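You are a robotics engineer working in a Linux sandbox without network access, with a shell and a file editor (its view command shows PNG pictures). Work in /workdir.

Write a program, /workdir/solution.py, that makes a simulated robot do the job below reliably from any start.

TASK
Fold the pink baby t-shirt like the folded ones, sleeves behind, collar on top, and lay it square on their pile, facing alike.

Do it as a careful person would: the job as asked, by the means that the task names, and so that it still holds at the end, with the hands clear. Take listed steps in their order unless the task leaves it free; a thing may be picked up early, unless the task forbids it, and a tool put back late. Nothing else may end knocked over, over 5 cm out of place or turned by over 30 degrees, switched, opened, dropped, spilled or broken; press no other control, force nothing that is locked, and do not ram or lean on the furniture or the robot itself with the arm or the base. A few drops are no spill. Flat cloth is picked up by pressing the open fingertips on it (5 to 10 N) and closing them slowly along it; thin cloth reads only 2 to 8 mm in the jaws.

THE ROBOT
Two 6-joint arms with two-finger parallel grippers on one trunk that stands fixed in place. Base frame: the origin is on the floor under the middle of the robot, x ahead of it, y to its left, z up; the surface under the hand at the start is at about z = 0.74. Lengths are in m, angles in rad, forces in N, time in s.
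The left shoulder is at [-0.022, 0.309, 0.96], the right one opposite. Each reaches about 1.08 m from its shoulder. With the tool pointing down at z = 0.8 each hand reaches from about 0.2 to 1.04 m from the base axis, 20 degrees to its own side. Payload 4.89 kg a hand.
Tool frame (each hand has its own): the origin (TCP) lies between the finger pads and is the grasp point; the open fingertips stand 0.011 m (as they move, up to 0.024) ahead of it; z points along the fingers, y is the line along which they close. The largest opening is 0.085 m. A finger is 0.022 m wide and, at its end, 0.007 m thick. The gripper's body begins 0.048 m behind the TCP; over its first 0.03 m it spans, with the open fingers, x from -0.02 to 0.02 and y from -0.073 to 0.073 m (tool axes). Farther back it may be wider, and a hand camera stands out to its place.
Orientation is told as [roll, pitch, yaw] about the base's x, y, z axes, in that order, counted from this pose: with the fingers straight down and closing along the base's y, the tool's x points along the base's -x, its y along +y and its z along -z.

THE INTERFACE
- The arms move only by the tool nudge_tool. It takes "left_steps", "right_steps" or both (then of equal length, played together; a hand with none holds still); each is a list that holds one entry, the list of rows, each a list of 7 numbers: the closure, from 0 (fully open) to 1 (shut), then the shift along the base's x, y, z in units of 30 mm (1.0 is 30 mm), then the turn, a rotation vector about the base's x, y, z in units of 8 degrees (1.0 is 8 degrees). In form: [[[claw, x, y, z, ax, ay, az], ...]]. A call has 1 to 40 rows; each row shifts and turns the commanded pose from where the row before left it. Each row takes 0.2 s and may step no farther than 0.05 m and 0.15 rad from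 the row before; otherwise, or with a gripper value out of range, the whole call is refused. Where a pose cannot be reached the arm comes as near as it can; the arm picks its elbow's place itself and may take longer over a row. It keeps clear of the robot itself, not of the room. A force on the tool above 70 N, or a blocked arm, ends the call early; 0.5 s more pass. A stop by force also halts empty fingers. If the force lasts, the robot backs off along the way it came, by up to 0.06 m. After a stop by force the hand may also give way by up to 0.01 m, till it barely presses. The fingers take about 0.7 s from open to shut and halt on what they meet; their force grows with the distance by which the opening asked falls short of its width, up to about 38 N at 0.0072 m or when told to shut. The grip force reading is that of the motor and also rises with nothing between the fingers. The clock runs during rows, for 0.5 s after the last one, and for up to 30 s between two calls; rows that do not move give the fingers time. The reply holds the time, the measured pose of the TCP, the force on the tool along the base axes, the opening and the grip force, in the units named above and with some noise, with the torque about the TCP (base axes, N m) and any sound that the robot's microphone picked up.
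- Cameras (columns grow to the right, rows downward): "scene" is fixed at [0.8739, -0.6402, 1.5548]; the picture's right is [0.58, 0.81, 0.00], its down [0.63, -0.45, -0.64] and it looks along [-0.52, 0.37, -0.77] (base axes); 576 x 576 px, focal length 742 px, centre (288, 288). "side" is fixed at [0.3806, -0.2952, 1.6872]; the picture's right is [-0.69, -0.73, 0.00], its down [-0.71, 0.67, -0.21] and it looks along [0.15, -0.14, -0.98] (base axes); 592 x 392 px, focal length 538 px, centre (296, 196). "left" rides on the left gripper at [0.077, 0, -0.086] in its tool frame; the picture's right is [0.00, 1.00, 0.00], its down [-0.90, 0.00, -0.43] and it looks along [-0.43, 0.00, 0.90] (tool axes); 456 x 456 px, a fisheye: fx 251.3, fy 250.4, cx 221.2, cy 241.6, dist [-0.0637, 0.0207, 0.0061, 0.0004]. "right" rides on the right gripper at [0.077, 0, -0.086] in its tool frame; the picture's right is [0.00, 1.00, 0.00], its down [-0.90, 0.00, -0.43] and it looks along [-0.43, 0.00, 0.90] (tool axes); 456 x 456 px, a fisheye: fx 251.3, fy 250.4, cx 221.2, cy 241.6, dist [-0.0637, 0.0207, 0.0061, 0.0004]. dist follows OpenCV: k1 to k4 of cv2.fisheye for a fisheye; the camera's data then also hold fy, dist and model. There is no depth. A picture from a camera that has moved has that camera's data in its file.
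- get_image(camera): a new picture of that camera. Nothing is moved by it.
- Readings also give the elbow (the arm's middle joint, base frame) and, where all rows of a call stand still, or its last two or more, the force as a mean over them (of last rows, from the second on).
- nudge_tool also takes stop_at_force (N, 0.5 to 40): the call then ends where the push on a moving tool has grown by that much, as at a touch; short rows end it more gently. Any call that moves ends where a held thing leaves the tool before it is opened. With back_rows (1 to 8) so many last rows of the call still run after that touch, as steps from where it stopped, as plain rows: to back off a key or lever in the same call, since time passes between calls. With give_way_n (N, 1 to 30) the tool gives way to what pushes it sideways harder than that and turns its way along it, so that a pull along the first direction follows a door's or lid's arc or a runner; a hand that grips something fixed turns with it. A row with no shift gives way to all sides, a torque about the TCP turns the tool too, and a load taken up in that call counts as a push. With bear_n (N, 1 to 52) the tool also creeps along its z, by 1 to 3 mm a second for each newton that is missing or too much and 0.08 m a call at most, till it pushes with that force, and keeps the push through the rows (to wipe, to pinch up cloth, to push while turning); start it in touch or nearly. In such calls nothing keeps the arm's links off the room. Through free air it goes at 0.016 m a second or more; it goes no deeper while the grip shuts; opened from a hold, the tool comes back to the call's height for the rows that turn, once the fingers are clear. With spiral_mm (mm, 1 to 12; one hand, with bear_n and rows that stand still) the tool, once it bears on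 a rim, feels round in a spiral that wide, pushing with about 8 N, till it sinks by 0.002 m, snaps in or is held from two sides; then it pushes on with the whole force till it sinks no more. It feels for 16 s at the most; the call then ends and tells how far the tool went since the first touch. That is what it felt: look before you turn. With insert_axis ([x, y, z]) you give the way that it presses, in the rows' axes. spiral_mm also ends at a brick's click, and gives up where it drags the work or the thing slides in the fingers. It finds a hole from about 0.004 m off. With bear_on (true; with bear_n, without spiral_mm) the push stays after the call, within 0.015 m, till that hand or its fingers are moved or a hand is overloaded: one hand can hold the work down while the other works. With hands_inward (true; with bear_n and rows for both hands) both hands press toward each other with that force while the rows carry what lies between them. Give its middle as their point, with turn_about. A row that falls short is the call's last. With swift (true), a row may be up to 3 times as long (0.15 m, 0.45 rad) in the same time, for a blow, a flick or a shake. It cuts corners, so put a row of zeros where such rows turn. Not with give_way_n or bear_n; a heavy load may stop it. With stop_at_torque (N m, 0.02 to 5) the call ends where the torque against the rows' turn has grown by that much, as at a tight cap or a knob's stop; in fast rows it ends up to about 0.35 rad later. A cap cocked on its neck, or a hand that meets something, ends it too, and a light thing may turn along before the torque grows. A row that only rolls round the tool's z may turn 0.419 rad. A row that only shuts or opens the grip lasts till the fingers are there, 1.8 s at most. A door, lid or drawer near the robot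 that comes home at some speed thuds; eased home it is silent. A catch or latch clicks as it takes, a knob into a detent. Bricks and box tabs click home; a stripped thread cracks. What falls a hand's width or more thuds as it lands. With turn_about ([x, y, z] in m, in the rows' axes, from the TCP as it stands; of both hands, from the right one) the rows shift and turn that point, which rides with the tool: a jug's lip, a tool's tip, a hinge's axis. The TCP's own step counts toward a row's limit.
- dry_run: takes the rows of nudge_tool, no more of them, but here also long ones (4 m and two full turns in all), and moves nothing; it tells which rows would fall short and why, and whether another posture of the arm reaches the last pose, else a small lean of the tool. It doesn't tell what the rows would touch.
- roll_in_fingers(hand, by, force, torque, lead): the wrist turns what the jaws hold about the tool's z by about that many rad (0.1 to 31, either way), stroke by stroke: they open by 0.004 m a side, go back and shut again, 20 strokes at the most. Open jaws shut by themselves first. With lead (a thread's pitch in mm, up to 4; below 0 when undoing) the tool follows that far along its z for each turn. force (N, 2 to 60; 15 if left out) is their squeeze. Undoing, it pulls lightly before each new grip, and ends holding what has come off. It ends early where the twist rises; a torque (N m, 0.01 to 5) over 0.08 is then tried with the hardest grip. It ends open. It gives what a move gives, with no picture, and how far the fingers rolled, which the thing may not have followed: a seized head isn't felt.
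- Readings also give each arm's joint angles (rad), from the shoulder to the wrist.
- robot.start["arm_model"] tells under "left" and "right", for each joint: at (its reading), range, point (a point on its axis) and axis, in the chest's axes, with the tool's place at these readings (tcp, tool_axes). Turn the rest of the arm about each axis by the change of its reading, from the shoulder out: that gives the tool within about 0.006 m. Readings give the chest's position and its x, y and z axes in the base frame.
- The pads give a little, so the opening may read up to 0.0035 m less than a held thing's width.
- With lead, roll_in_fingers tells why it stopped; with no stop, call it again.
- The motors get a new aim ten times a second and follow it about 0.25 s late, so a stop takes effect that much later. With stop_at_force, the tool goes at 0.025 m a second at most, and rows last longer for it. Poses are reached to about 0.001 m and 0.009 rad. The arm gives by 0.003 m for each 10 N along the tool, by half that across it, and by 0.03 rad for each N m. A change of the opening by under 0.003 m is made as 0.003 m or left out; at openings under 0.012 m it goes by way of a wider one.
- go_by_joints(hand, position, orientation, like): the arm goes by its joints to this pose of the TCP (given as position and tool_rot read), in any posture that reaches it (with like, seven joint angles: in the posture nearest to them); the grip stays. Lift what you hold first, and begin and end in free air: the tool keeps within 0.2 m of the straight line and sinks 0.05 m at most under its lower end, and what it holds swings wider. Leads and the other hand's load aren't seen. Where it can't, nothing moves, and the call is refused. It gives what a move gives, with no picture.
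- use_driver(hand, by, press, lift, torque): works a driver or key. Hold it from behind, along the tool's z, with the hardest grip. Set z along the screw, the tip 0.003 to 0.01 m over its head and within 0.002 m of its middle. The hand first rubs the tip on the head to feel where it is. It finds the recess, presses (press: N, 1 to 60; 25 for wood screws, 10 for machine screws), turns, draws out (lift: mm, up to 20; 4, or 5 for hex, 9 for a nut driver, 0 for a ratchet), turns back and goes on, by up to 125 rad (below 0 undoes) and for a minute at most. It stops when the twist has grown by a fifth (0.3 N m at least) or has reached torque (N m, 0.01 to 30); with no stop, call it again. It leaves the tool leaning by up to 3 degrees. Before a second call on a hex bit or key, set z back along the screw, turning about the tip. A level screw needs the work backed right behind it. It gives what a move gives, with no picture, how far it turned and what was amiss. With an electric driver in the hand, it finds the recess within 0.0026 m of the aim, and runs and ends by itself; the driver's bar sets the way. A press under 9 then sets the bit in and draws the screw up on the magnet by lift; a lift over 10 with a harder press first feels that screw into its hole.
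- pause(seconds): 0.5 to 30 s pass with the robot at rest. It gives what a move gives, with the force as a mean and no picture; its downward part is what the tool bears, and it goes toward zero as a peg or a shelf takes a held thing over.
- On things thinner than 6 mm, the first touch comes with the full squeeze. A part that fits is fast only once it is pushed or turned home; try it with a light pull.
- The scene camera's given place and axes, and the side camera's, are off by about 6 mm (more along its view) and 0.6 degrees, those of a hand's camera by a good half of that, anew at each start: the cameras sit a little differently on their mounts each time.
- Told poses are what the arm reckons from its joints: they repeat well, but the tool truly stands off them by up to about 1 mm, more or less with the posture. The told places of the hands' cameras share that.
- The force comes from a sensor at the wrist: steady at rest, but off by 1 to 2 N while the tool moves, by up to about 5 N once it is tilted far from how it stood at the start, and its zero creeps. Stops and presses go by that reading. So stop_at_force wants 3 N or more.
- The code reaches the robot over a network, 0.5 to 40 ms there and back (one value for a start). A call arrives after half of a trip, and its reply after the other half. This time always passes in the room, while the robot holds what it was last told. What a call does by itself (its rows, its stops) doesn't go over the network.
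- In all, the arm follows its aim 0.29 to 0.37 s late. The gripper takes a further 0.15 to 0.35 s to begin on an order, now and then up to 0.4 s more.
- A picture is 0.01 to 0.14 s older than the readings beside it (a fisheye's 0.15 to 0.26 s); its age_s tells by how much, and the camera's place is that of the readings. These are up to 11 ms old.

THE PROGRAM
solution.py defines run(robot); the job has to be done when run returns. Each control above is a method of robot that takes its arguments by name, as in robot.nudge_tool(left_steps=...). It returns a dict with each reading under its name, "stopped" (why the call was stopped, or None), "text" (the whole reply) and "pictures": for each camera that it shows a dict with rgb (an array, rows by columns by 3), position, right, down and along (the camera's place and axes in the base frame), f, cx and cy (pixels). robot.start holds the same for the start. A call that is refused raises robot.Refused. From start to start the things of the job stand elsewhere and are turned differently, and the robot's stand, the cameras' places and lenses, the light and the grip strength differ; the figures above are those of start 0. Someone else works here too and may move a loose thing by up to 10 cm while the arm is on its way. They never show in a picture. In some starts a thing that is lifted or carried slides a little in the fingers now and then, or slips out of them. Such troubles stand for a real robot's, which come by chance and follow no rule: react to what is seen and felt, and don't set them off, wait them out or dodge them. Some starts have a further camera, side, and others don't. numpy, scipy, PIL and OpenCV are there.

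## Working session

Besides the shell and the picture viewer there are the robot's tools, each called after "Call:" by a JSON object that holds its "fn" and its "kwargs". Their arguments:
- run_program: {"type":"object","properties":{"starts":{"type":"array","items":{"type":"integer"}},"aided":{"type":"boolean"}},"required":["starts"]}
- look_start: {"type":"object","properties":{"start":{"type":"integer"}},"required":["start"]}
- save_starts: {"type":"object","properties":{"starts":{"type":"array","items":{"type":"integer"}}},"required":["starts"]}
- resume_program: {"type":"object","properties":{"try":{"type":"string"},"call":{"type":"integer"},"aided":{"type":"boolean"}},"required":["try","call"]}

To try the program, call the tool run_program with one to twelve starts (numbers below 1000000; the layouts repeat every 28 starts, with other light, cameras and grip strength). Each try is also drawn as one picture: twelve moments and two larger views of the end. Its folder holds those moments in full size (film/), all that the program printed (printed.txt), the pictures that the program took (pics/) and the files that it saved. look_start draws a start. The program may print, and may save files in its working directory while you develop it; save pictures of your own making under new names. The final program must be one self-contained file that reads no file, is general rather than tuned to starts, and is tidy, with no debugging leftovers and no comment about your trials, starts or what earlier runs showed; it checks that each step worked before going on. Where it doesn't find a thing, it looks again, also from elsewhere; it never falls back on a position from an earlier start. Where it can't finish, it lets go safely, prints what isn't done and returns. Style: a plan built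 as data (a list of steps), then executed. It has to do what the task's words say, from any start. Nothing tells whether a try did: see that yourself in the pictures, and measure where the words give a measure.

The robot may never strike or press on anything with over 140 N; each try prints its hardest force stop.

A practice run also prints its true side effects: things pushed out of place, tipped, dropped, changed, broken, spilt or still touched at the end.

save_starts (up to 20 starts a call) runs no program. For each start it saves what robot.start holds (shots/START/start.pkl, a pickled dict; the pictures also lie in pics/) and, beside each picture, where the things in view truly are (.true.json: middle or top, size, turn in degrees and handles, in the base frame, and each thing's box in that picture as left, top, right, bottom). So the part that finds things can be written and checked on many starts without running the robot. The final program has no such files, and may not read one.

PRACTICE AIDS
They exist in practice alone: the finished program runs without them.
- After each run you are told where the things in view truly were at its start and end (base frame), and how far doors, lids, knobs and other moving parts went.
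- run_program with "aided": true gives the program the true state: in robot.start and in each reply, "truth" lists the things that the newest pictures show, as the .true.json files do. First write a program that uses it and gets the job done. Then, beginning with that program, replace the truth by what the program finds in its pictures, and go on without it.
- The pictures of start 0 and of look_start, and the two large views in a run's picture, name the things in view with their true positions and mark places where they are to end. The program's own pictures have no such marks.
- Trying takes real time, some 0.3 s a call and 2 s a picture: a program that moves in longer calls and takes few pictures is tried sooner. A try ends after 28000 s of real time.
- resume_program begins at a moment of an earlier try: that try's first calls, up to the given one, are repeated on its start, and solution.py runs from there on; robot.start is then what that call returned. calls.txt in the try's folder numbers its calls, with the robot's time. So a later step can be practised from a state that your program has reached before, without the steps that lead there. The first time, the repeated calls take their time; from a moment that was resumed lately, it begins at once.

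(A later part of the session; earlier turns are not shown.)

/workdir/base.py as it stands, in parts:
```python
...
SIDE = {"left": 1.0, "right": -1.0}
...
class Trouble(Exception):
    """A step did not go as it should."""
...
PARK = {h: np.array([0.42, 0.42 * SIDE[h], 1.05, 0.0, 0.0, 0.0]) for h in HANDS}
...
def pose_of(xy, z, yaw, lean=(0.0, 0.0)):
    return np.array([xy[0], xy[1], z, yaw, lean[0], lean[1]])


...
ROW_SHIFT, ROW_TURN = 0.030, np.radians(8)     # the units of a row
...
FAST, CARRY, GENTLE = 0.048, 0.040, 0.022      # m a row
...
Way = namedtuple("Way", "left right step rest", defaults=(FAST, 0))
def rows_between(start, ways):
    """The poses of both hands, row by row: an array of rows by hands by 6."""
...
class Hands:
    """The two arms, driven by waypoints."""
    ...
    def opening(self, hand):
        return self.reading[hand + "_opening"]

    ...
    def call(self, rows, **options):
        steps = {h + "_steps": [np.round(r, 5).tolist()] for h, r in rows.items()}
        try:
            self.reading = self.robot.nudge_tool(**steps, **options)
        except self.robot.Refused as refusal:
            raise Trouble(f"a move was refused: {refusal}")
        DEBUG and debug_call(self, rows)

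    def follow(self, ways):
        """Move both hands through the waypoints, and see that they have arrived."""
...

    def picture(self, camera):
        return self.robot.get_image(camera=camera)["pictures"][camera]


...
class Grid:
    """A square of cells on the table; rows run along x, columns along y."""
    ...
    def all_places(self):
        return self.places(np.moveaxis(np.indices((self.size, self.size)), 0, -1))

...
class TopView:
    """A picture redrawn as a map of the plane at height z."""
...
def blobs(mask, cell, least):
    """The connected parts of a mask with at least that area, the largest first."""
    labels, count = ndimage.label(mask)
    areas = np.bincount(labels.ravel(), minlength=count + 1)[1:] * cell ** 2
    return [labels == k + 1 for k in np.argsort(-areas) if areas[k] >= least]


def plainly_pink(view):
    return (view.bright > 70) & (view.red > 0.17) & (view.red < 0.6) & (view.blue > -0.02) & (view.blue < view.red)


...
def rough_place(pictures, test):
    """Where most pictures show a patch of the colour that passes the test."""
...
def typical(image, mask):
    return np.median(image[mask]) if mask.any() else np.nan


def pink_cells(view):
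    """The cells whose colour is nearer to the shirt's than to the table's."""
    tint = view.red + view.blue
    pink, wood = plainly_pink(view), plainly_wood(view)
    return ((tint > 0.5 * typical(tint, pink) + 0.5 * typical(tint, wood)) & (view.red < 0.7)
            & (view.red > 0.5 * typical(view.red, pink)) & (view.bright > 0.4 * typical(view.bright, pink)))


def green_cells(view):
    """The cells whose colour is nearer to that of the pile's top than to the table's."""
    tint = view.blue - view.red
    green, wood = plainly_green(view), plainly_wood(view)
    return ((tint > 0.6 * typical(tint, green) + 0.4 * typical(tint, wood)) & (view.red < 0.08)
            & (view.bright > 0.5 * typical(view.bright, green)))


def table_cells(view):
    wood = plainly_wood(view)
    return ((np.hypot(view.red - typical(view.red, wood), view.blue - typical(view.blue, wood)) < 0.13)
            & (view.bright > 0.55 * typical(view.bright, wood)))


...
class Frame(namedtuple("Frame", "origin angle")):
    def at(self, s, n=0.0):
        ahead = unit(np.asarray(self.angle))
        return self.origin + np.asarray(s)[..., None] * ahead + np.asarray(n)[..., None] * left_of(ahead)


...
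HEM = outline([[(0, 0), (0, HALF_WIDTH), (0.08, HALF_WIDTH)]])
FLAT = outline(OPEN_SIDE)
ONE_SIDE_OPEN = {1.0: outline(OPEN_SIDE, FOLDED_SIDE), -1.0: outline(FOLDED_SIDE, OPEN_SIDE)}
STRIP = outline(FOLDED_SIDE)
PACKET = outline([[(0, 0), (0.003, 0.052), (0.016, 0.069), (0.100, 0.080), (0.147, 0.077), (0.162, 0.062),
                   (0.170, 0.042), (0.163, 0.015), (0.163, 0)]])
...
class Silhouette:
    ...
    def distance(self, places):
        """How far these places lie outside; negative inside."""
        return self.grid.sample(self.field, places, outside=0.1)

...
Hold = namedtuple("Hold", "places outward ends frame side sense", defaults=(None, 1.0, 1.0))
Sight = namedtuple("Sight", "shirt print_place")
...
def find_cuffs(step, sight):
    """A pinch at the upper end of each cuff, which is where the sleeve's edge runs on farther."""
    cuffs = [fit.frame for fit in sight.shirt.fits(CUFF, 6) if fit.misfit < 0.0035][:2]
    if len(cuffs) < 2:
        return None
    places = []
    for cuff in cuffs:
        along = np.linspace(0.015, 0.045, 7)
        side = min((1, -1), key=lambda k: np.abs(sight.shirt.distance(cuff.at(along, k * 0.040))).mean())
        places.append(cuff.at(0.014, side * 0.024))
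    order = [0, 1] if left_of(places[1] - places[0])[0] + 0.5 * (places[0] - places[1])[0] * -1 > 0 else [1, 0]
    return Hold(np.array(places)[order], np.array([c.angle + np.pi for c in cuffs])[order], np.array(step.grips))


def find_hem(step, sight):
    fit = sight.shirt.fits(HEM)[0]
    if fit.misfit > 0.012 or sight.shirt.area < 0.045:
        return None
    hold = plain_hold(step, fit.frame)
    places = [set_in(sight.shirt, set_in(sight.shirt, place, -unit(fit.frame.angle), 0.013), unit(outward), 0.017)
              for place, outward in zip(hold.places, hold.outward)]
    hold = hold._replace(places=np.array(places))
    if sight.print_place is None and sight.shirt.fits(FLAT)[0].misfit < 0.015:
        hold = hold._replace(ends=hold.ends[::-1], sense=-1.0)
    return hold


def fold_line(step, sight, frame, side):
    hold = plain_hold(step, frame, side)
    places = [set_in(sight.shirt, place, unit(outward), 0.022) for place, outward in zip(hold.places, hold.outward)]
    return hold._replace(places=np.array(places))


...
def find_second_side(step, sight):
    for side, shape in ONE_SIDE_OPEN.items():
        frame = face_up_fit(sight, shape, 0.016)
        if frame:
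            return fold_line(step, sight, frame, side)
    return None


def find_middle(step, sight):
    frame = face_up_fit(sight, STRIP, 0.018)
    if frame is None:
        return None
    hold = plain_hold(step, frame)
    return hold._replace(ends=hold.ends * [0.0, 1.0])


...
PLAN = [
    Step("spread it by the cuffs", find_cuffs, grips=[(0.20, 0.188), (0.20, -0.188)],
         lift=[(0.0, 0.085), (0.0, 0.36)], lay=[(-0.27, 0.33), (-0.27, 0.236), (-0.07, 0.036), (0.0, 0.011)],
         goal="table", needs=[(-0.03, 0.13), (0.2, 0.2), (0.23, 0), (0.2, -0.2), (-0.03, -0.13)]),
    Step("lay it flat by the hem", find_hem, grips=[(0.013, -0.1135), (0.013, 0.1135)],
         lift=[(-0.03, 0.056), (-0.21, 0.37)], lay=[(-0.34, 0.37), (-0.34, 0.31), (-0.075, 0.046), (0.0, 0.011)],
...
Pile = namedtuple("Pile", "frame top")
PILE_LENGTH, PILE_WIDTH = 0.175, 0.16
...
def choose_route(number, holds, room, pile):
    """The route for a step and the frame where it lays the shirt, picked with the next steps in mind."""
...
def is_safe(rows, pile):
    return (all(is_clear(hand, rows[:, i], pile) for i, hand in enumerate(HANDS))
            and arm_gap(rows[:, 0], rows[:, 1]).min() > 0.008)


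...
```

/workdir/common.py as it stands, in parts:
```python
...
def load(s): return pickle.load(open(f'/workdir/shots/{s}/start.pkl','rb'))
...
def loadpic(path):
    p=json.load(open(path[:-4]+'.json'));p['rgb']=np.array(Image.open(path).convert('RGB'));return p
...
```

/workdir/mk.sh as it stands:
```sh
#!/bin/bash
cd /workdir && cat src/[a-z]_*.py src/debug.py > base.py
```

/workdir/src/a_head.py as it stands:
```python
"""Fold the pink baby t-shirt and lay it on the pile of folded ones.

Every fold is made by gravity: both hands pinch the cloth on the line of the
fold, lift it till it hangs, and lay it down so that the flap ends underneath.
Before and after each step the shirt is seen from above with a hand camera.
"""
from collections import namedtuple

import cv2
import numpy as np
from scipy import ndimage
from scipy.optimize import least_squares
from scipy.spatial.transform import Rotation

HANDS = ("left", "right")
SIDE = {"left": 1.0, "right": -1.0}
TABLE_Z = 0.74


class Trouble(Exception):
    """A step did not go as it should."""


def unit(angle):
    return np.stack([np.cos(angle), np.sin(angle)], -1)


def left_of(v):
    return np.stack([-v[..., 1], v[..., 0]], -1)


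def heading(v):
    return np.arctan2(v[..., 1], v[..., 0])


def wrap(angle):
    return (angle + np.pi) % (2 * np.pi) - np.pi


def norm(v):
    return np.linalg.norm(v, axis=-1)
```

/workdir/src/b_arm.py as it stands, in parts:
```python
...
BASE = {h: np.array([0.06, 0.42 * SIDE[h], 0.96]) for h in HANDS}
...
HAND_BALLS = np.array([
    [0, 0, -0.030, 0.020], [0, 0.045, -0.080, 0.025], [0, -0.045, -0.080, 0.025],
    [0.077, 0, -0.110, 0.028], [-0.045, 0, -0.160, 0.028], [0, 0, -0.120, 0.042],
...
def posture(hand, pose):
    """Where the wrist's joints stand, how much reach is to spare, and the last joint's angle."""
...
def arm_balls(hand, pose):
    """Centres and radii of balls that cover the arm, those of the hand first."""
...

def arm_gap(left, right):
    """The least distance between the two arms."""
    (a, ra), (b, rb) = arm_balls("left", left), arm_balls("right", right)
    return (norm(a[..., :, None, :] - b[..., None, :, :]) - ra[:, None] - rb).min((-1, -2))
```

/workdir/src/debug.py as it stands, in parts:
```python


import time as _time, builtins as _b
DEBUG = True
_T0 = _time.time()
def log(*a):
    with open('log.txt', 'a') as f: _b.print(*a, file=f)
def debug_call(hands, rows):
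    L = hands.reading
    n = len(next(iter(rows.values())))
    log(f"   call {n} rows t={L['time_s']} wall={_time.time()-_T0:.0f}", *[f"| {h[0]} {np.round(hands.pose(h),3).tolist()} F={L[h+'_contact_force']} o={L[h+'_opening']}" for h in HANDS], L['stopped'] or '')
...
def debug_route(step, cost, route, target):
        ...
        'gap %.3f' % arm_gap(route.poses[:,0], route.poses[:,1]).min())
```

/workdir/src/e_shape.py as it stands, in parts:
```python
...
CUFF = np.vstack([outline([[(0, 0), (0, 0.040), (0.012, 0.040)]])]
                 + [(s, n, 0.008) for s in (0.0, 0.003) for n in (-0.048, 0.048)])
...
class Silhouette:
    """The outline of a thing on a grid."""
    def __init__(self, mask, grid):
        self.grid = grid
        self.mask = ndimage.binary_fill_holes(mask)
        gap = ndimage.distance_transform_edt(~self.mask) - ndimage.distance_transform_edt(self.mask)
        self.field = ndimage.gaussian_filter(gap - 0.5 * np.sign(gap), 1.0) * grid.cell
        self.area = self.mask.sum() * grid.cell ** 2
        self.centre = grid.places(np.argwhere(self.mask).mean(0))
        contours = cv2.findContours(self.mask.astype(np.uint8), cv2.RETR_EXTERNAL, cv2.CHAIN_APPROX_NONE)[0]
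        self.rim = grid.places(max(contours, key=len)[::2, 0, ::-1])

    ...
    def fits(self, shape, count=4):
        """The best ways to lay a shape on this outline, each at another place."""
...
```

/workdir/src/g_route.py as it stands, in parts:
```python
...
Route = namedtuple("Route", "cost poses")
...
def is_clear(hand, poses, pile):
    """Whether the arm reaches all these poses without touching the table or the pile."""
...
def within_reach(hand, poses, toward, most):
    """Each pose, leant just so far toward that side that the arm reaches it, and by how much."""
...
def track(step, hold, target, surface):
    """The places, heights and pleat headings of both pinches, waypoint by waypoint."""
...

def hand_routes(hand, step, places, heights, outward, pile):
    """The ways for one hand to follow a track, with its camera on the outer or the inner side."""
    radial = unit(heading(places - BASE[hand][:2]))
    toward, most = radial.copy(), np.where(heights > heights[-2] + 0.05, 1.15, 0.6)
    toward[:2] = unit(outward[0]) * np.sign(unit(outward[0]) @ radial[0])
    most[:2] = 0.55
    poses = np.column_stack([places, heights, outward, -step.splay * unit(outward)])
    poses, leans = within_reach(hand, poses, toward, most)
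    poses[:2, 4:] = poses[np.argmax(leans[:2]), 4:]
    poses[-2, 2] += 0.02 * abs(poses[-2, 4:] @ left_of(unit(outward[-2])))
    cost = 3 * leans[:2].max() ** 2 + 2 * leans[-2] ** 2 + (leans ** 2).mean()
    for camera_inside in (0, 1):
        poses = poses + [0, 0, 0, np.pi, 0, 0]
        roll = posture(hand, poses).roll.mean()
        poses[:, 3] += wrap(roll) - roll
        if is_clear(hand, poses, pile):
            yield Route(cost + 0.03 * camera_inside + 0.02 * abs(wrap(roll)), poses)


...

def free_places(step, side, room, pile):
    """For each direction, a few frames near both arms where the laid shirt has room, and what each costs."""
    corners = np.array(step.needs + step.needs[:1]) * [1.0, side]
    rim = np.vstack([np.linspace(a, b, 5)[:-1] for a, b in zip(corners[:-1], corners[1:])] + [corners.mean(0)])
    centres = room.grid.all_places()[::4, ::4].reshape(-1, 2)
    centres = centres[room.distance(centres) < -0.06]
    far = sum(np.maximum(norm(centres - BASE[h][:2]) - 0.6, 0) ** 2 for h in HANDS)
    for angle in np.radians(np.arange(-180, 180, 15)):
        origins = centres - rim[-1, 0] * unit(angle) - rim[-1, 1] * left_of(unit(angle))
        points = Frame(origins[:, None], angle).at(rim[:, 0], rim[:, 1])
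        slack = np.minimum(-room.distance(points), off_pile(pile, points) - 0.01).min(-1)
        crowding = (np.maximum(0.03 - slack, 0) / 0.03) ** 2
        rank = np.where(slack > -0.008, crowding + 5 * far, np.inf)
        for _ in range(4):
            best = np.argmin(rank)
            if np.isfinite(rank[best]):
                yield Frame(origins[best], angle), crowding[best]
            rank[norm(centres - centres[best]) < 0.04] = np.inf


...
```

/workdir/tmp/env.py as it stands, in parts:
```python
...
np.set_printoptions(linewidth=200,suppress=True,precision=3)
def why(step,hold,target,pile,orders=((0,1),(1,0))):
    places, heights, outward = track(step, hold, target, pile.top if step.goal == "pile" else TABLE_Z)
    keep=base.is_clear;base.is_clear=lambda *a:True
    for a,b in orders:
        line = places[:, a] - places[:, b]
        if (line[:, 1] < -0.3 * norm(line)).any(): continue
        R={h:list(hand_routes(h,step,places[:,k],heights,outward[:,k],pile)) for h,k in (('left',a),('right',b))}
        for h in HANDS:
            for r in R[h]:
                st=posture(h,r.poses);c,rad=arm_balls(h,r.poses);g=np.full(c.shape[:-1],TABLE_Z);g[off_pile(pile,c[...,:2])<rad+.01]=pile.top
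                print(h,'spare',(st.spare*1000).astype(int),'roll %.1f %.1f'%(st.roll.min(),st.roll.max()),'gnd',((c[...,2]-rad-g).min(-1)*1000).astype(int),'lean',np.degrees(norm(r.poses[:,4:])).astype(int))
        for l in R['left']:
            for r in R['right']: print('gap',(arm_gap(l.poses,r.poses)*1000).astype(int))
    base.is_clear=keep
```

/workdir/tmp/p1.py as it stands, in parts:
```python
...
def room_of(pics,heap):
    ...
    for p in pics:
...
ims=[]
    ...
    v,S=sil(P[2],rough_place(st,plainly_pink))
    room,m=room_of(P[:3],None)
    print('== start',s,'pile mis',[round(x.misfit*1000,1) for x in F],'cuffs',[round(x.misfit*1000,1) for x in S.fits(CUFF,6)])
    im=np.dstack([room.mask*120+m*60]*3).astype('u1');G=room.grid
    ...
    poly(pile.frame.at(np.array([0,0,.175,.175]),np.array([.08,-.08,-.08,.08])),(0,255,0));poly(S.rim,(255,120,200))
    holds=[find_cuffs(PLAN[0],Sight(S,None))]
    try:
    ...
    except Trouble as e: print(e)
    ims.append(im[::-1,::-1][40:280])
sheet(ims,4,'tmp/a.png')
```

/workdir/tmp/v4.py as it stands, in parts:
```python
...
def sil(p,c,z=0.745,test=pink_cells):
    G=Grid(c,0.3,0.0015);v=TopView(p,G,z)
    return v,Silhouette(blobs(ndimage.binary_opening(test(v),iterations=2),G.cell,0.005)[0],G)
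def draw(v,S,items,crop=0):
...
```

View /workdir/tmp/a.png

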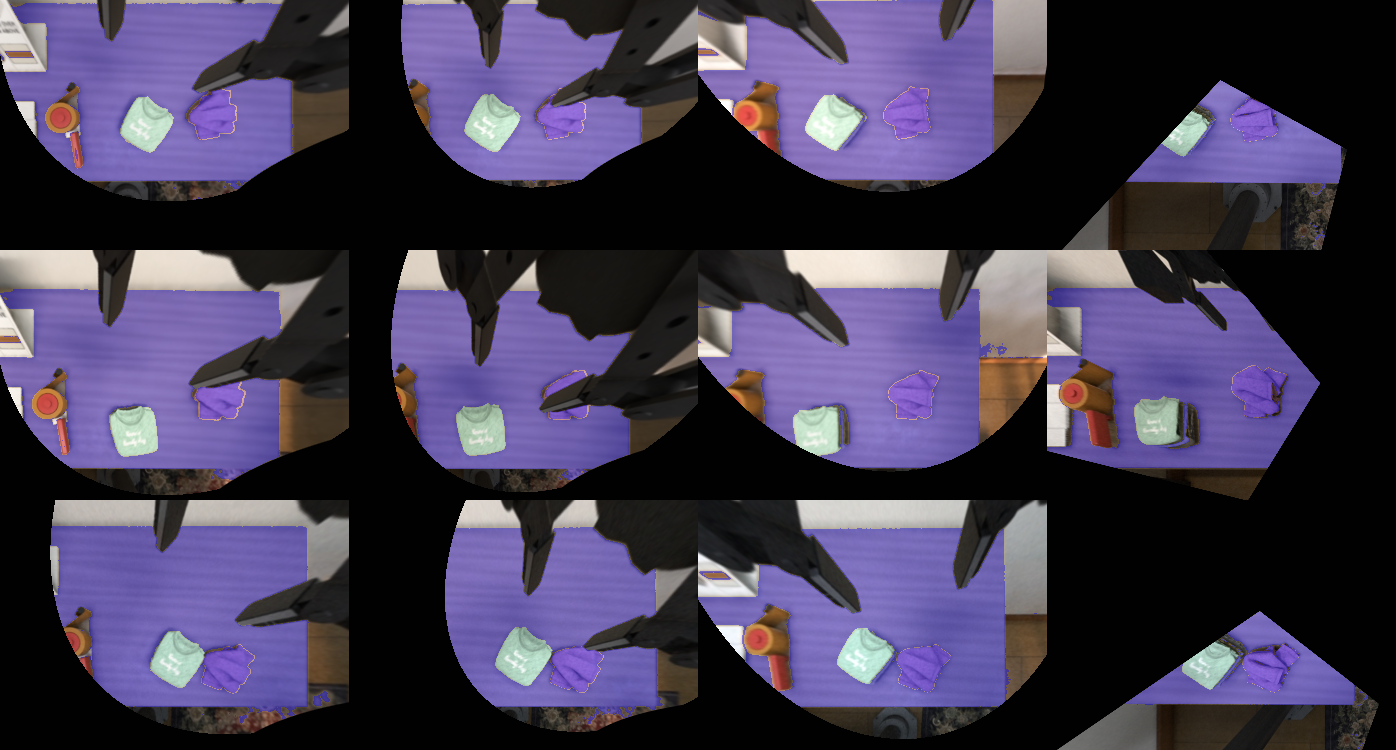

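```bash
cd /workdir && python - <<'E'
s=open('src/e_shape.py').read()
s=s.replace("self.mask = ndimage.binary_fill_holes(mask)","self.mask = mask")
s+='''

def largest_patch(cells, grid, least):
    """The outline of the largest patch of these cells, if it has at least that area."""
    patches = blobs(ndimage.binary_opening(cells, iterations=2), grid.cell, least)
    return Silhouette(ndimage.binary_fill_holes(patches[0]), grid) if patches else None


def free_room(pictures):
    """The part of the table that is bare or has just the shirt on it."""
    grid = Grid((0.75, 0.0), 0.8, 0.005)
    free = False
    for picture in pictures:
        view = TopView(picture, grid, TABLE_Z)
        shirt = ndimage.binary_dilation(ndimage.binary_opening(plainly_pink(view), iterations=2), iterations=4)
        free = free | ndimage.binary_opening(table_cells(view) | shirt, iterations=6)
    return Silhouette(ndimage.binary_closing(free, iterations=2), grid)
'''
open('src/e_shape.py','w').write(s)
s=open('src/b_arm.py').read()
s=s.replace("[0, 0.045, -0.080, 0.025], [0, -0.045, -0.080, 0.025]","[0, 0.045, -0.090, 0.025], [0, -0.045, -0.090, 0.025]")
s=s[:s.index('def arm_gap')]+'''def ball_gap(first, second):
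    """The least distance between two sets of balls."""
    (a, ra), (b, rb) = first, second
    squares = (a ** 2).sum(-1)[..., :, None] + (b ** 2).sum(-1)[..., None, :] - 2 * a @ np.swapaxes(b, -1, -2)
    return (np.sqrt(np.maximum(squares, 0)) - ra[:, None] - rb).min((-1, -2))


def arm_gap(left, right):
    return ball_gap(arm_balls("left", left), arm_balls("right", right))
'''
open('src/b_arm.py','w').write(s)
s=open('src/g_route.py').read()
a=s.index('def hand_routes');b=s.index('def free_places')
s=s[:a]+'''def hand_routes(hand, places, heights, outward, splay, pile):
    """The ways for one hand to follow a track, with its camera on the outer or the inner side."""
    radial = unit(heading(places - BASE[hand][:2]))
    toward, most = radial.copy(), np.where(heights > heights[-2] + 0.05, 1.15, 0.7)
    toward[:2] = unit(outward[0]) * np.sign(unit(outward[0]) @ radial[0])
    most[:2] = 0.55
    poses = np.column_stack([places, heights, outward, -splay * unit(outward)])
    poses, leans = within_reach(hand, poses, toward, most)
    poses[:2, 4:] = poses[np.argmax(leans[:2]), 4:]
    poses[-2, 2] += 0.02 * abs(poses[-2, 4:] @ left_of(unit(outward[-2])))
    cost = 3 * norm(poses[1, 4:]) ** 2 + 2 * leans[-2] ** 2 + (leans ** 2).mean()
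    routes = []
    for camera_inside in (0, 1):
        poses = poses + [0, 0, 0, np.pi, 0, 0]
        roll = posture(hand, poses).roll.mean()
        poses[:, 3] += wrap(roll) - roll
        if is_clear(hand, poses, pile):
            routes.append(Route(cost + 0.03 * camera_inside + 0.02 * abs(wrap(roll)), poses))
    return routes


def best_route(step, hold, target, pile):
    """The easiest way for the two hands to do a step, or None."""
    places, heights, outward = track(step, hold, target, pile.top if step.goal == "pile" else TABLE_Z)
    routes = []
    for order in ((0, 1), (1, 0)):
        line = places[:, order[0]] - places[:, order[1]]
        if (line[:, 1] < -0.3 * norm(line)).any():
            continue
        options = {hand: [] for hand in HANDS}
        for splay in (step.splay, step.splay + 0.2):
            for hand, k in zip(HANDS, order):
                options[hand] += [(route, arm_balls(hand, route.poses))
                                  for route in hand_routes(hand, places[:, k], heights, outward[:, k], splay, pile)]
            if not (options["left"] or options["right"]):
                break
            for (left, a), (right, b) in product(options["left"], options["right"]):
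                gap = ball_gap(a, b).min()
                if gap > 0.012:
                    routes.append(Route(left.cost + right.cost + 5 * max(0.04 - gap, 0),
                                        np.stack([left.poses, right.poses], 1)))
            if routes:
                break
    return min(routes, key=lambda route: route.cost, default=None)


'''+s[b:]
open('src/g_route.py','w').write(s)
s=open('src/a_head.py').read()
s=s.replace("from collections import namedtuple\n","from collections import namedtuple\nfrom itertools import product\n")
open('src/a_head.py','w').write(s)
s=open('tmp/env.py').read()
s=s.replace("hand_routes(h,step,places[:,k],heights,outward[:,k],pile)","hand_routes(h,places[:,k],heights,outward[:,k],step.splay+extra,pile)").replace("orders=((0,1),(1,0))","extra=0,orders=((0,1),(1,0))")
open('tmp/env.py','w').write(s)
s=open('tmp/v4.py').read()
s=s.replace("Silhouette(blobs(ndimage.binary_opening(test(v),iterations=2),G.cell,0.005)[0],G)","largest_patch(test(v),G,0.005)")
open('tmp/v4.py','w').write(s)
s=open('tmp/p1.py').read()
s=s.replace("room,m=room_of(P[:3],None)","room=free_room(P[:3]);m=room.mask").replace(",'pile mis',[round(x.misfit*1000,1) for x in F],'cuffs',[round(x.misfit*1000,1) for x in S.fits(CUFF,6)])",")")
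s=s.replace("    ims.append(im","    pickle.dump((room,pile,S),open(f'tmp/scene{s}.pkl','wb'))\n    ims.append(im")
open('tmp/p1.py','w').write(s)
E
./mk.sh; time python tmp/p1.py '[0,1,4,11,12,14,18,21]'
```

```text
== start 0
ROUTE spread it by the cuffs: cost 0.54 own 0.11 target [ 0.509 -0.504] 15 lean pinch [0. 0.] max [19.  0.] end [3. 0.] gap 0.031
ROUTE lay it flat by the hem: cost 1.77 own 1.27 target [ 0.58  -0.596] 75 lean pinch [11.  0.] max [50.  0.] end [48.  0.] gap 0.059
ROUTE fold one side behind: cost 1.41 own 0.18 target [ 0.539 -0.594] 90 lean pinch [0. 0.] max [38.  0.] end [0. 0.] gap 0.136
ROUTE fold the other side behind: cost 0.06 own 0.06 target [ 0.539 -0.594] 90 lean pinch [0. 0.] max [5. 0.] end [0. 0.] gap 0.137
ROUTE fold it in half onto the pile: cost 1.10 own 1.10 target [ 0.516 -0.138] -2 lean pinch [28. 15.] max [28. 15.] end [15. 15.] gap 0.021
== start 1
ROUTE spread it by the cuffs: cost 0.42 own 0.22 target [ 0.662 -0.379] 45 lean pinch [ 5. 11.] max [24. 11.] end [ 0. 10.] gap 0.045
ROUTE lay it flat by the hem: cost 0.81 own 0.40 target [ 0.68  -0.456] 75 lean pinch [0. 0.] max [19. 14.] end [17.  0.] gap 0.016
ROUTE fold one side behind: cost 0.80 own 0.14 target [ 0.659 -0.434] 90 lean pinch [0. 0.] max [33.  0.] end [0. 0.] gap 0.137
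ROUTE fold the other side behind: cost 0.06 own 0.06 target [ 0.659 -0.434] 90 lean pinch [0. 0.] max [0. 0.] end [0. 0.] gap 0.137
ROUTE fold it in half onto the pile: cost 0.58 own 0.58 target [0.675 0.069] -32 lean pinch [15. 15.] max [20. 15.] end [15. 15.] gap 0.021
== start 4
ROUTE spread it by the cuffs: cost 0.53 own 0.31 target [ 0.543 -0.484] 30 lean pinch [11.  0.] max [26.  0.] end [11.  0.] gap 0.012
ROUTE lay it flat by the hem: cost 1.39 own 0.96 target [ 0.6   -0.576] 75 lean pinch [11.  0.] max [43.  0.] end [43.  0.] gap 0.061
ROUTE fold one side behind: cost 0.81 own 0.15 target [ 0.539 -0.554] 90 lean pinch [0. 0.] max [38.  0.] end [0. 0.] gap 0.137
ROUTE fold the other side behind: cost 0.06 own 0.06 target [ 0.539 -0.554] 90 lean pinch [0. 0.] max [0. 0.] end [0. 0.] gap 0.137
ROUTE fold it in half onto the pile: cost 0.56 own 0.56 target [ 0.655 -0.119] -3 lean pinch [15. 15.] max [21. 15.] end [15. 15.] gap 0.021
== start 11
ROUTE spread it by the cuffs: cost 0.22 own 0.05 target [ 0.58  -0.082] 0 lean pinch [0. 0.] max [0. 0.] end [0. 0.] gap 0.072
ROUTE lay it flat by the hem: cost 0.18 own 0.12 target [ 0.551 -0.092] 0 lean pinch [0. 0.] max [28. 14.] end [0. 0.] gap 0.081
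ROUTE fold one side behind: cost 100.05 own 0.05 target [ 0.556 -0.089] 0 lean pinch [0. 0.] max [0. 5.] end [0. 0.] gap 0.042
ROUTE fold the other side behind: cost 0.05 own 0.05 target [ 0.556 -0.089] 0 lean pinch [0. 0.] max [0. 0.] end [0. 0.] gap 0.055
the arms have no way to fold it in half onto the pile
== start 12
ROUTE spread it by the cuffs: cost 0.66 own 0.05 target [ 0.663 -0.444] 30 lean pinch [0. 0.] max [9. 0.] end [3. 0.] gap 0.046
ROUTE lay it flat by the hem: cost 1.00 own 0.57 target [ 0.454 -0.35 ] -15 lean pinch [11.  0.] max [66. 14.] end [0. 0.] gap 0.081
ROUTE fold one side behind: cost 0.70 own 0.19 target [ 0.476 -0.3  ] -15 lean pinch [0. 0.] max [24.  0.] end [0. 0.] gap 0.024
ROUTE fold the other side behind: cost 0.05 own 0.05 target [ 0.476 -0.3  ] -15 lean pinch [2. 0.] max [5. 0.] end [0. 0.] gap 0.053
ROUTE fold it in half onto the pile: cost 0.46 own 0.46 target [ 0.541 -0.052] -32 lean pinch [15. 15.] max [22. 15.] end [15. 15.] gap 0.053
== start 14
ROUTE spread it by the cuffs: cost 1.04 own 0.29 target [ 0.583 -0.524] 30 lean pinch [14.  0.] max [28.  0.] end [3. 0.] gap 0.039
ROUTE lay it flat by the hem: cost 100.70 own 0.60 target [ 0.491 -0.432] 0 lean pinch [16.  0.] max [74.  5.] end [11.  0.] gap 0.088
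the arms have no way to fold one side behind
== start 18
ROUTE spread it by the cuffs: cost 1.54 own 1.32 target [ 0.662 -0.399] 45 lean pinch [36.  0.] max [42.  0.] end [11.  0.] gap 0.044
ROUTE lay it flat by the hem: cost 0.93 own 0.50 target [ 0.68  -0.496] 75 lean pinch [11.  0.] max [33. 14.] end [29.  0.] gap 0.033
ROUTE fold one side behind: cost 0.84 own 0.16 target [ 0.639 -0.474] 90 lean pinch [0. 0.] max [38.  0.] end [0. 0.] gap 0.137
ROUTE fold the other side behind: cost 0.06 own 0.06 target [ 0.639 -0.474] 90 lean pinch [0. 0.] max [0. 0.] end [0. 0.] gap 0.137
ROUTE fold it in half onto the pile: cost 0.57 own 0.57 target [ 0.724 -0.048] 16 lean pinch [15. 15.] max [18. 22.] end [15. 15.] gap 0.019
== start 21
ROUTE spread it by the cuffs: cost 1.42 own 1.15 target [ 0.603 -0.444] 30 lean pinch [34.  0.] max [36.  0.] end [11.  0.] gap 0.058
ROUTE lay it flat by the hem: cost 1.01 own 0.64 target [ 0.64  -0.516] 75 lean pinch [2. 0.] max [28.  5.] end [26.  0.] gap 0.018
ROUTE fold one side behind: cost 0.79 own 0.14 target [ 0.599 -0.494] 90 lean pinch [0. 0.] max [33.  0.] end [0. 0.] gap 0.137
ROUTE fold the other side behind: cost 0.06 own 0.06 target [ 0.599 -0.494] 90 lean pinch [0. 0.] max [0. 0.] end [0. 0.] gap 0.137
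ROUTE fold it in half onto the pile: cost 0.55 own 0.55 target [ 0.67  -0.053] 7 lean pinch [15. 15.] max [18. 15.] end [15. 15.] gap 0.021
real	0m25.471s
user	0m25.380s
sys	0m0.288s
```

View /workdir/tmp/a.png

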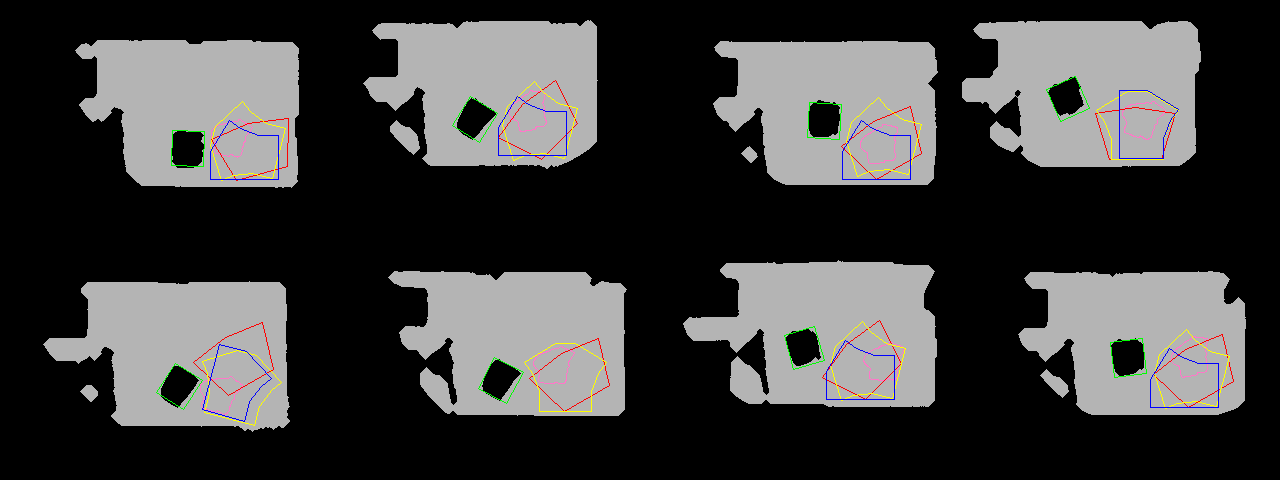

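```bash
cd /workdir && cat > src/h_job.py <<'E'


# ---------------------------------------------------------------------- job

OPEN, READY, RELEASE, SHUT = 0.0, 0.58, 0.65, 1.0
CAMERA_UP, CAMERA_BACK = 0.11, 0.077      # a hand's camera, from the fingertips
CELL = 0.0015
MOST_STEPS = 16


class Job:
    def __init__(self, robot):
        self.hands = Hands(robot)
        self.fixed_cameras = [name for name in robot.start["pictures"] if name not in HANDS]
        self.overview = list(robot.start["pictures"].values())
        self.survey = []
        self.pile = None

    def travel(self, left, right, rest=0):
        """Take the empty hands to these poses by a way on which they touch nothing."""
        start = self.hands.poses()
        goal = Way(left, right, FAST, rest)
        high = [pose_of(p, max(p[2], 0.95), p[3], p[4:]) for p in (left, right)]
        high = [within_reach(h, p[None], unit(heading(p[:2] - BASE[h][:2])), 1.0)[0][0] for h, p in zip(HANDS, high)]
        for ways in ([], [Way(*high)], [Way(start[0], PARK["right"]), Way(left, PARK["right"])],
                     [Way(PARK["left"], start[1]), Way(PARK["left"], right)],
                     [Way(PARK["left"], start[1]), Way(PARK["left"], PARK["right"]), Way(*high)],
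                     [Way(start[0], PARK["right"]), Way(PARK["left"], PARK["right"]), Way(*high)]):
            if is_safe(rows_between(start, ways + [goal])[2:], self.pile):
                return self.hands.follow(ways + [goal])
        raise Trouble("the arms have no free way")

    def look(self, place, z, height, aside=0.0):
        """A picture of a place from that far above, taken by the nearer hand."""
        hand = min(HANDS, key=lambda h: norm(place - BASE[h][:2]) - 0.1 * SIDE[h] * (z > TABLE_Z))
        ahead = unit(heading(place - BASE[hand][:2]))
        for back in np.arange(0.0, 0.4, 0.01):
            pose = pose_of(place + (CAMERA_BACK - 0.03 - back) * ahead + aside * left_of(ahead),
                           z + height - CAMERA_UP, heading(ahead))
            if posture(hand, pose).spare > 0.015:
                break
        self.hands.claw = dict.fromkeys(HANDS, OPEN)
        self.travel(*(pose if h == hand else PARK[h] for h in HANDS), rest=2)
        return self.hands.picture(hand)

    def search(self, what, test, see, place):
        """Look at a place; if the thing is not there, look for it with all cameras and from elsewhere."""
        for lookout in (None, (0.65, -0.25), (0.65, 0.25), (0.85, 0.0), None):
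            for _ in range(3):
                if place is None:
                    break
                found, centre = see(place)
                if found and norm(centre - place) < 0.06:
                    return found
                place = centre
            pictures = [self.look(np.array(lookout), TABLE_Z, 0.46)] if lookout else []
            place = rough_place(pictures + [self.hands.picture(name) for name in self.fixed_cameras], test)
        raise Trouble(f"{what} is not to be seen")

    def see_shirt(self, place):
        picture = self.look(place, TABLE_Z, 0.45)
        self.survey = self.survey[:2] + [picture]
        view = TopView(picture, Grid(place, 0.36, CELL), TABLE_Z + 0.006)
        cells = pink_cells(view)
        shirt = largest_patch(ndimage.binary_closing(cells, iterations=3), view.grid, 0.012)
        if shirt is None:
            return None, None
        white = ndimage.binary_erosion(shirt.mask, iterations=5) & ~cells & (view.bright > typical(view.bright, cells))
        print_place = view.grid.places(np.argwhere(white).mean(0)) if white.sum() * CELL ** 2 > 1e-4 else None
        DEBUG and debug_sight(view, shirt, white)
        return Sight(shirt, print_place), shirt.centre

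    def see_pile(self, place):
        picture = self.look(place, TABLE_Z + 0.06, 0.36)
        top = self.pile.top if self.pile else TABLE_Z + 0.06
        shape = self.pile_shape(picture, place, top)
        if shape is None:
            return None, None
        if self.pile is None:
            self.survey = [picture, self.look(shape.centre, TABLE_Z + 0.06, 0.36, aside=-0.12)]
            top = top_height(self.survey, shape.centre)
            shape = self.pile_shape(picture, place, top)
        fit = shape.fits(PACKET)[0]
        DEBUG and log('PILE', np.round(fit.frame.at(0.087), 4), round(np.degrees(fit.frame.angle), 1), top, fit.misfit)
        return Pile(fit.frame, top) if fit.misfit < 0.012 else None, shape.centre

    @staticmethod
    def pile_shape(picture, place, top):
        view = TopView(picture, Grid(place, 0.25, CELL), top - 0.008)
        return largest_patch(green_cells(view), view.grid, 0.012)

    def lies_as_seen(self, shirt, poses):
        """Whether the hands, hovering over their pinches, still see the cloth where it was."""
        for hand, pose in zip(HANDS, poses):
            picture = self.hands.picture(hand)
            view = TopView(picture, Grid(pose, 0.12, 0.002), TABLE_Z + 0.006)
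            places = view.grid.all_places()
            depth = shirt.distance(places)
            near = (norm(places - pose[:2]) < 0.045) & (view.bright > 60) & (np.abs(depth) > 0.006)
            wrong = (pink_cells(view) != (depth < 0))[near].mean()
            DEBUG and log('   hover', hand, round(wrong, 3))
            if wrong > 0.15:
                return False
        return True

    def perform(self, step, route, shirt):
        """Pinch, lift, carry, lay and let go."""
        hands = self.hands
        poses = route.poses
        first_lay = len(poses) - 1 - len(step.lay)
        hands.claw = dict.fromkeys(HANDS, READY)
        self.travel(*poses[0], rest=1)
        if not self.lies_as_seen(shirt, poses[0]):
            raise Trouble("the shirt has been moved")
        hands.follow([Way(*poses[1], GENTLE)])
        hands.pinch()
        hands.check_hold()
        hands.follow([Way(*p, CARRY) for p in poses[2:first_lay]] + [Way(*poses[first_lay], CARRY, 3)])
        DEBUG and hands.picture('scene')
        hands.check_hold()
        hands.follow([Way(*p, GENTLE) for p in poses[first_lay + 1:-1]])
        hands.grip(RELEASE)
        hands.follow([Way(*poses[-1], CARRY)])

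    def let_go(self):
        """Put down whatever the hands hold, and lift them clear."""
        hands = self.hands
        if hands.claw["left"] == SHUT:
            hands.grip(RELEASE)
        poses = hands.poses()
        poses[:, 2] = np.maximum(poses[:, 2], TABLE_Z + 0.09)
        hands.follow([Way(*poses)])

    def work(self):
        self.pile = self.search("the pile", plainly_green, self.see_pile, rough_place(self.overview, plainly_green))
        place = rough_place(self.overview, plainly_pink)
        room = None
        number = 0
        for _ in range(MOST_STEPS):
            if PLAN[number].goal == "pile":
                self.pile = self.search("the pile", plainly_green, self.see_pile, self.pile.frame.at(PILE_LENGTH / 2))
            sight = self.search("the shirt", plainly_pink, self.see_shirt, place)
            room = room or free_room(self.survey)
            step = PLAN[number]
            holds = step.find(step, sight)
            if not holds:
                raise Trouble(f"the shirt does not lie so that I can {step.name}")
            route, target = choose_route(number, holds, room, self.pile)
            try:
                self.perform(step, route, sight.shirt)
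            except Trouble as trouble:
                log(trouble)
                self.let_go()
                continue
            place = target.at(0.17)
            number += 1
            if number == len(PLAN):
                self.look(self.pile.frame.at(PILE_LENGTH / 2), self.pile.top, 0.36)
                self.travel(PARK["left"], PARK["right"])
                return


def run(robot):
    job = Job(robot)
    try:
        job.work()
    except Trouble as trouble:
        print(f"Not done: {trouble}.")
E
python - <<'E'
s=open('/workdir/src/c_move.py').read()
s=s.replace('''    def picture(self''','''    def grip(self, claw):
        self.call({hand: [[claw] + [0.0] * 6] for hand in HANDS})
        self.claw = dict.fromkeys(HANDS, claw)
        self.told = dict(self.claw)

    def pinch(self):
        """Press the fingertips on the cloth and close them slowly along it."""
        claws = [self.claw["left"]] * 3 + [0.7, 0.8, 0.9] + [1.0] * 4
        self.call({hand: [[claw, 0, 0, -0.002, 0, 0, 0] for claw in claws] for hand in HANDS}, bear_n=7)
        self.claw = dict.fromkeys(HANDS, 1.0)
        self.told = dict(self.claw)

    def check_hold(self):
        for hand in HANDS:
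            if self.opening(hand) < 0.0007:
                raise Trouble(f"the {hand} hand holds no cloth")

    def picture(self''')
open('/workdir/src/c_move.py','w').write(s)
s=open('/workdir/src/d_see.py').read()
s+='''

def top_height(pictures, place):
    """The height at which two pictures agree best about the pattern round a place."""
    grid = Grid(place, 0.05, 0.0015)
    heights = np.arange(TABLE_Z, TABLE_Z + 0.15, 0.002)
    scores = []
    for z in heights:
        views = [TopView(picture, grid, z).bright for picture in pictures]
        scores.append(np.corrcoef([(v - ndimage.gaussian_filter(v, 6)).ravel() for v in views])[0, 1])
    return heights[np.nanargmax(scores)]
'''
open('/workdir/src/d_see.py','w').write(s)
s=open('/workdir/src/f_plan.py').read()
s=s.replace('''    order = [0, 1] if left_of(places[1] - places[0])[0] + 0.5 * (places[0] - places[1])[0] * -1 > 0 else [1, 0]
    return Hold(np.array(places)[order], np.array([c.angle + np.pi for c in cuffs])[order], np.array(step.grips))''',
'''    order = np.argsort([-place[1] for place in places])
    return [Hold(np.array(places)[order], np.array([c.angle + np.pi for c in cuffs])[order], np.array(step.grips))]''')
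s=s.replace("sense=-1.0)\n    return hold","sense=-1.0)\n    return [hold]").replace("return fold_line(step, sight, frame, side)\n","return [fold_line(step, sight, frame, side)]\n").replace("return hold._replace(ends=hold.ends * [0.0, 1.0])","return [hold._replace(ends=hold.ends * [0.0, 1.0])]")
open('/workdir/src/f_plan.py','w').write(s)
s=open('/workdir/src/debug.py').read()
s+='''_N=[0]
def debug_sight(view, shirt, white):
    from PIL import Image
    im=np.clip(view.rgb,0,255).astype('u1')
    for q in shirt.rim: im[tuple(np.round((q-shirt.grid.origin)/shirt.grid.cell).astype(int))]=(0,0,0)
    _N[0]+=1
    Image.fromarray(im[::-1,::-1]).save(f'sight{_N[0]:02d}.png')
    log('SIGHT',_N[0],'centre',np.round(shirt.centre,3),'area %.4f white %.5f'%(shirt.area,white.sum()*shirt.grid.cell**2),
        *['%s %.1f (%.3f %.3f %.0f)'%(k,1000*f.misfit,*f.frame.origin,np.degrees(f.frame.angle)) for k,sh in dict(hem=HEM,flat=FLAT,oL=ONE_SIDE_OPEN[1],oR=ONE_SIDE_OPEN[-1],strip=STRIP).items() for f in shirt.fits(sh)[:1] if f.misfit<0.03])
'''
open('/workdir/src/debug.py','w').write(s)
s=open('/workdir/tmp/p1.py').read()
s=s.replace("holds=[find_cuffs(PLAN[0],Sight(S,None))]","holds=find_cuffs(PLAN[0],Sight(S,None))")
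open('/workdir/tmp/p1.py','w').write(s)
E
./mk.sh; cp base.py solution.py
cat > tmp/fake.py <<'E'
"""kinematic stand-in for the robot: checks call formats and the control flow up to the first pinch"""
from env import *
class Fake:
    class Refused(Exception): pass
    def __init__(s,n):
        s.start=load(n);s.r=dict(s.start);s.n=n
        s.f=[x for x in sorted(glob.glob(f'runs/012_start{n}/pics/*.png')) if '/000_' not in x];s.k=0
    def nudge_tool(s,**kw):
        r=dict(s.r)
        for h in HANDS:
            if h+'_steps' not in kw: continue
            rows=np.array(kw[h+'_steps'][0]);assert len(rows)<=40 and norm(rows[:,1:4]).max()*.03<=.05 and norm(rows[:,4:]).max()*ROW_TURN<=.15
            R=Rotation.from_euler('xyz',r[h+'_tool_rot'])
            for w in rows: R=Rotation.from_rotvec(w[4:]*ROW_TURN)*R
            r[h+'_tool_rot']=R.as_euler('xyz').tolist();r[h+'_position']=(r[h+'_position']+rows[:,1:4].sum(0)*.03).tolist();r[h+'_opening']=max(.003,.085*(1-rows[-1,0]))
        r['stopped']=None;s.r=r;return r
    def get_image(s,camera):
        s.k+=1
        return dict(pictures={camera:loadpic(s.f[{1:1,2:0}.get(s.k,2)])})
import os;os.chdir('/workdir')
base.debug_sight=lambda *a:None
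run(Fake(int(sys.argv[1])))
E
python tmp/fake.py 6 | cut -c1-220 | head -30
```

```text
   call 7 rows t=0.0 wall=0 | l [0.579, 0.047, 1.05, -0.623, 0.0, 0.0] F=[0.0, 0.0, 0.0] o=0.085 | r [0.42, -0.42, 1.05, -0.0, 0.0, 0.0] F=[0.0, 0.0, 0.0] o=0.085 
   call 5 rows t=0.0 wall=0 | l [0.488, -0.055, 1.05, -0.648, 0.0, 0.0] F=[0.0, 0.0, 0.0] o=0.085 | r [0.42, -0.42, 1.05, -0.0, 0.0, 0.0] F=[0.0, 0.0, 0.0] o=0.085 
PILE [0.525 0.068] 9.7 0.786 0.005397720391862095
   call 12 rows t=0.0 wall=0 | l [0.42, 0.42, 1.05, 0.0, 0.0, 0.0] F=[0.0, 0.0, 0.0] o=0.085 | r [0.698, -0.258, 1.08, 0.249, 0.0, 0.0] F=[0.0, 0.0, 0.0] o=0.085 
ROUTE spread it by the cuffs: cost 0.16 own 0.11 target [ 0.522 -0.339] 45 lean pinch [0. 0.] max [9. 0.] end [0. 0.] gap 0.028
   call 16 rows t=0.0 wall=1 | l [0.585, -0.218, 0.81, -0.066, 0.0, 0.0] F=[0.0, 0.0, 0.0] o=0.0357 | r [0.728, -0.349, 0.81, -0.342, 0.0, 0.0] F=[0.0, 0.0, 0.0] o=0.0357 
   hover left 0.0
   hover right 0.0
   call 3 rows t=0.0 wall=1 | l [0.585, -0.218, 0.745, -0.066, 0.0, 0.0] F=[0.0, 0.0, 0.0] o=0.0357 | r [0.728, -0.349, 0.745, -0.342, 0.0, 0.0] F=[0.0, 0.0, 0.0] o=0.0357 
   call 10 rows t=0.0 wall=1 | l [0.585, -0.218, 0.744, -0.066, 0.0, 0.0] F=[0.0, 0.0, 0.0] o=0.003 | r [0.728, -0.349, 0.744, -0.342, 0.0, 0.0] F=[0.0, 0.0, 0.0] o=0.003 
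   call 22 rows t=0.0 wall=1 | l [0.339, -0.256, 1.07, -0.785, 0.0, 0.0] F=[0.0, 0.0, 0.0] o=0.003 | r [0.605, -0.521, 1.07, -0.785, 0.0, 0.0] F=[0.0, 0.0, 0.0] o=0.003 
   call 22 rows t=0.0 wall=1 | l [0.53, -0.065, 0.751, -0.785, -0.0, 0.0] F=[0.0, 0.0, 0.0] o=0.003 | r [0.796, -0.33, 0.751, -0.785, 0.0, 0.0] F=[0.0, 0.0, 0.0] o=0.003 
   call 1 rows t=0.0 wall=1 | l [0.53, -0.065, 0.751, -0.785, -0.0, 0.0] F=[0.0, 0.0, 0.0] o=0.02975 | r [0.796, -0.33, 0.751, -0.785, 0.0, 0.0] F=[0.0, 0.0, 0.0] o=0.02975 
   call 2 rows t=0.0 wall=1 | l [0.534, -0.061, 0.82, -0.785, 0.0, 0.0] F=[0.0, 0.0, 0.0] o=0.02975 | r [0.8, -0.327, 0.82, -0.785, 0.0, 0.0] F=[0.0, 0.0, 0.0] o=0.02975 
   call 14 rows t=0.0 wall=1 | l [0.42, 0.42, 1.05, -0.0, -0.0, 0.0] F=[0.0, 0.0, 0.0] o=0.085 | r [0.686, -0.203, 1.08, 0.333, 0.0, 0.0] F=[0.0, 0.0, 0.0] o=0.085 
Not done: the shirt does not lie so that I can lay it flat by the hem.
```

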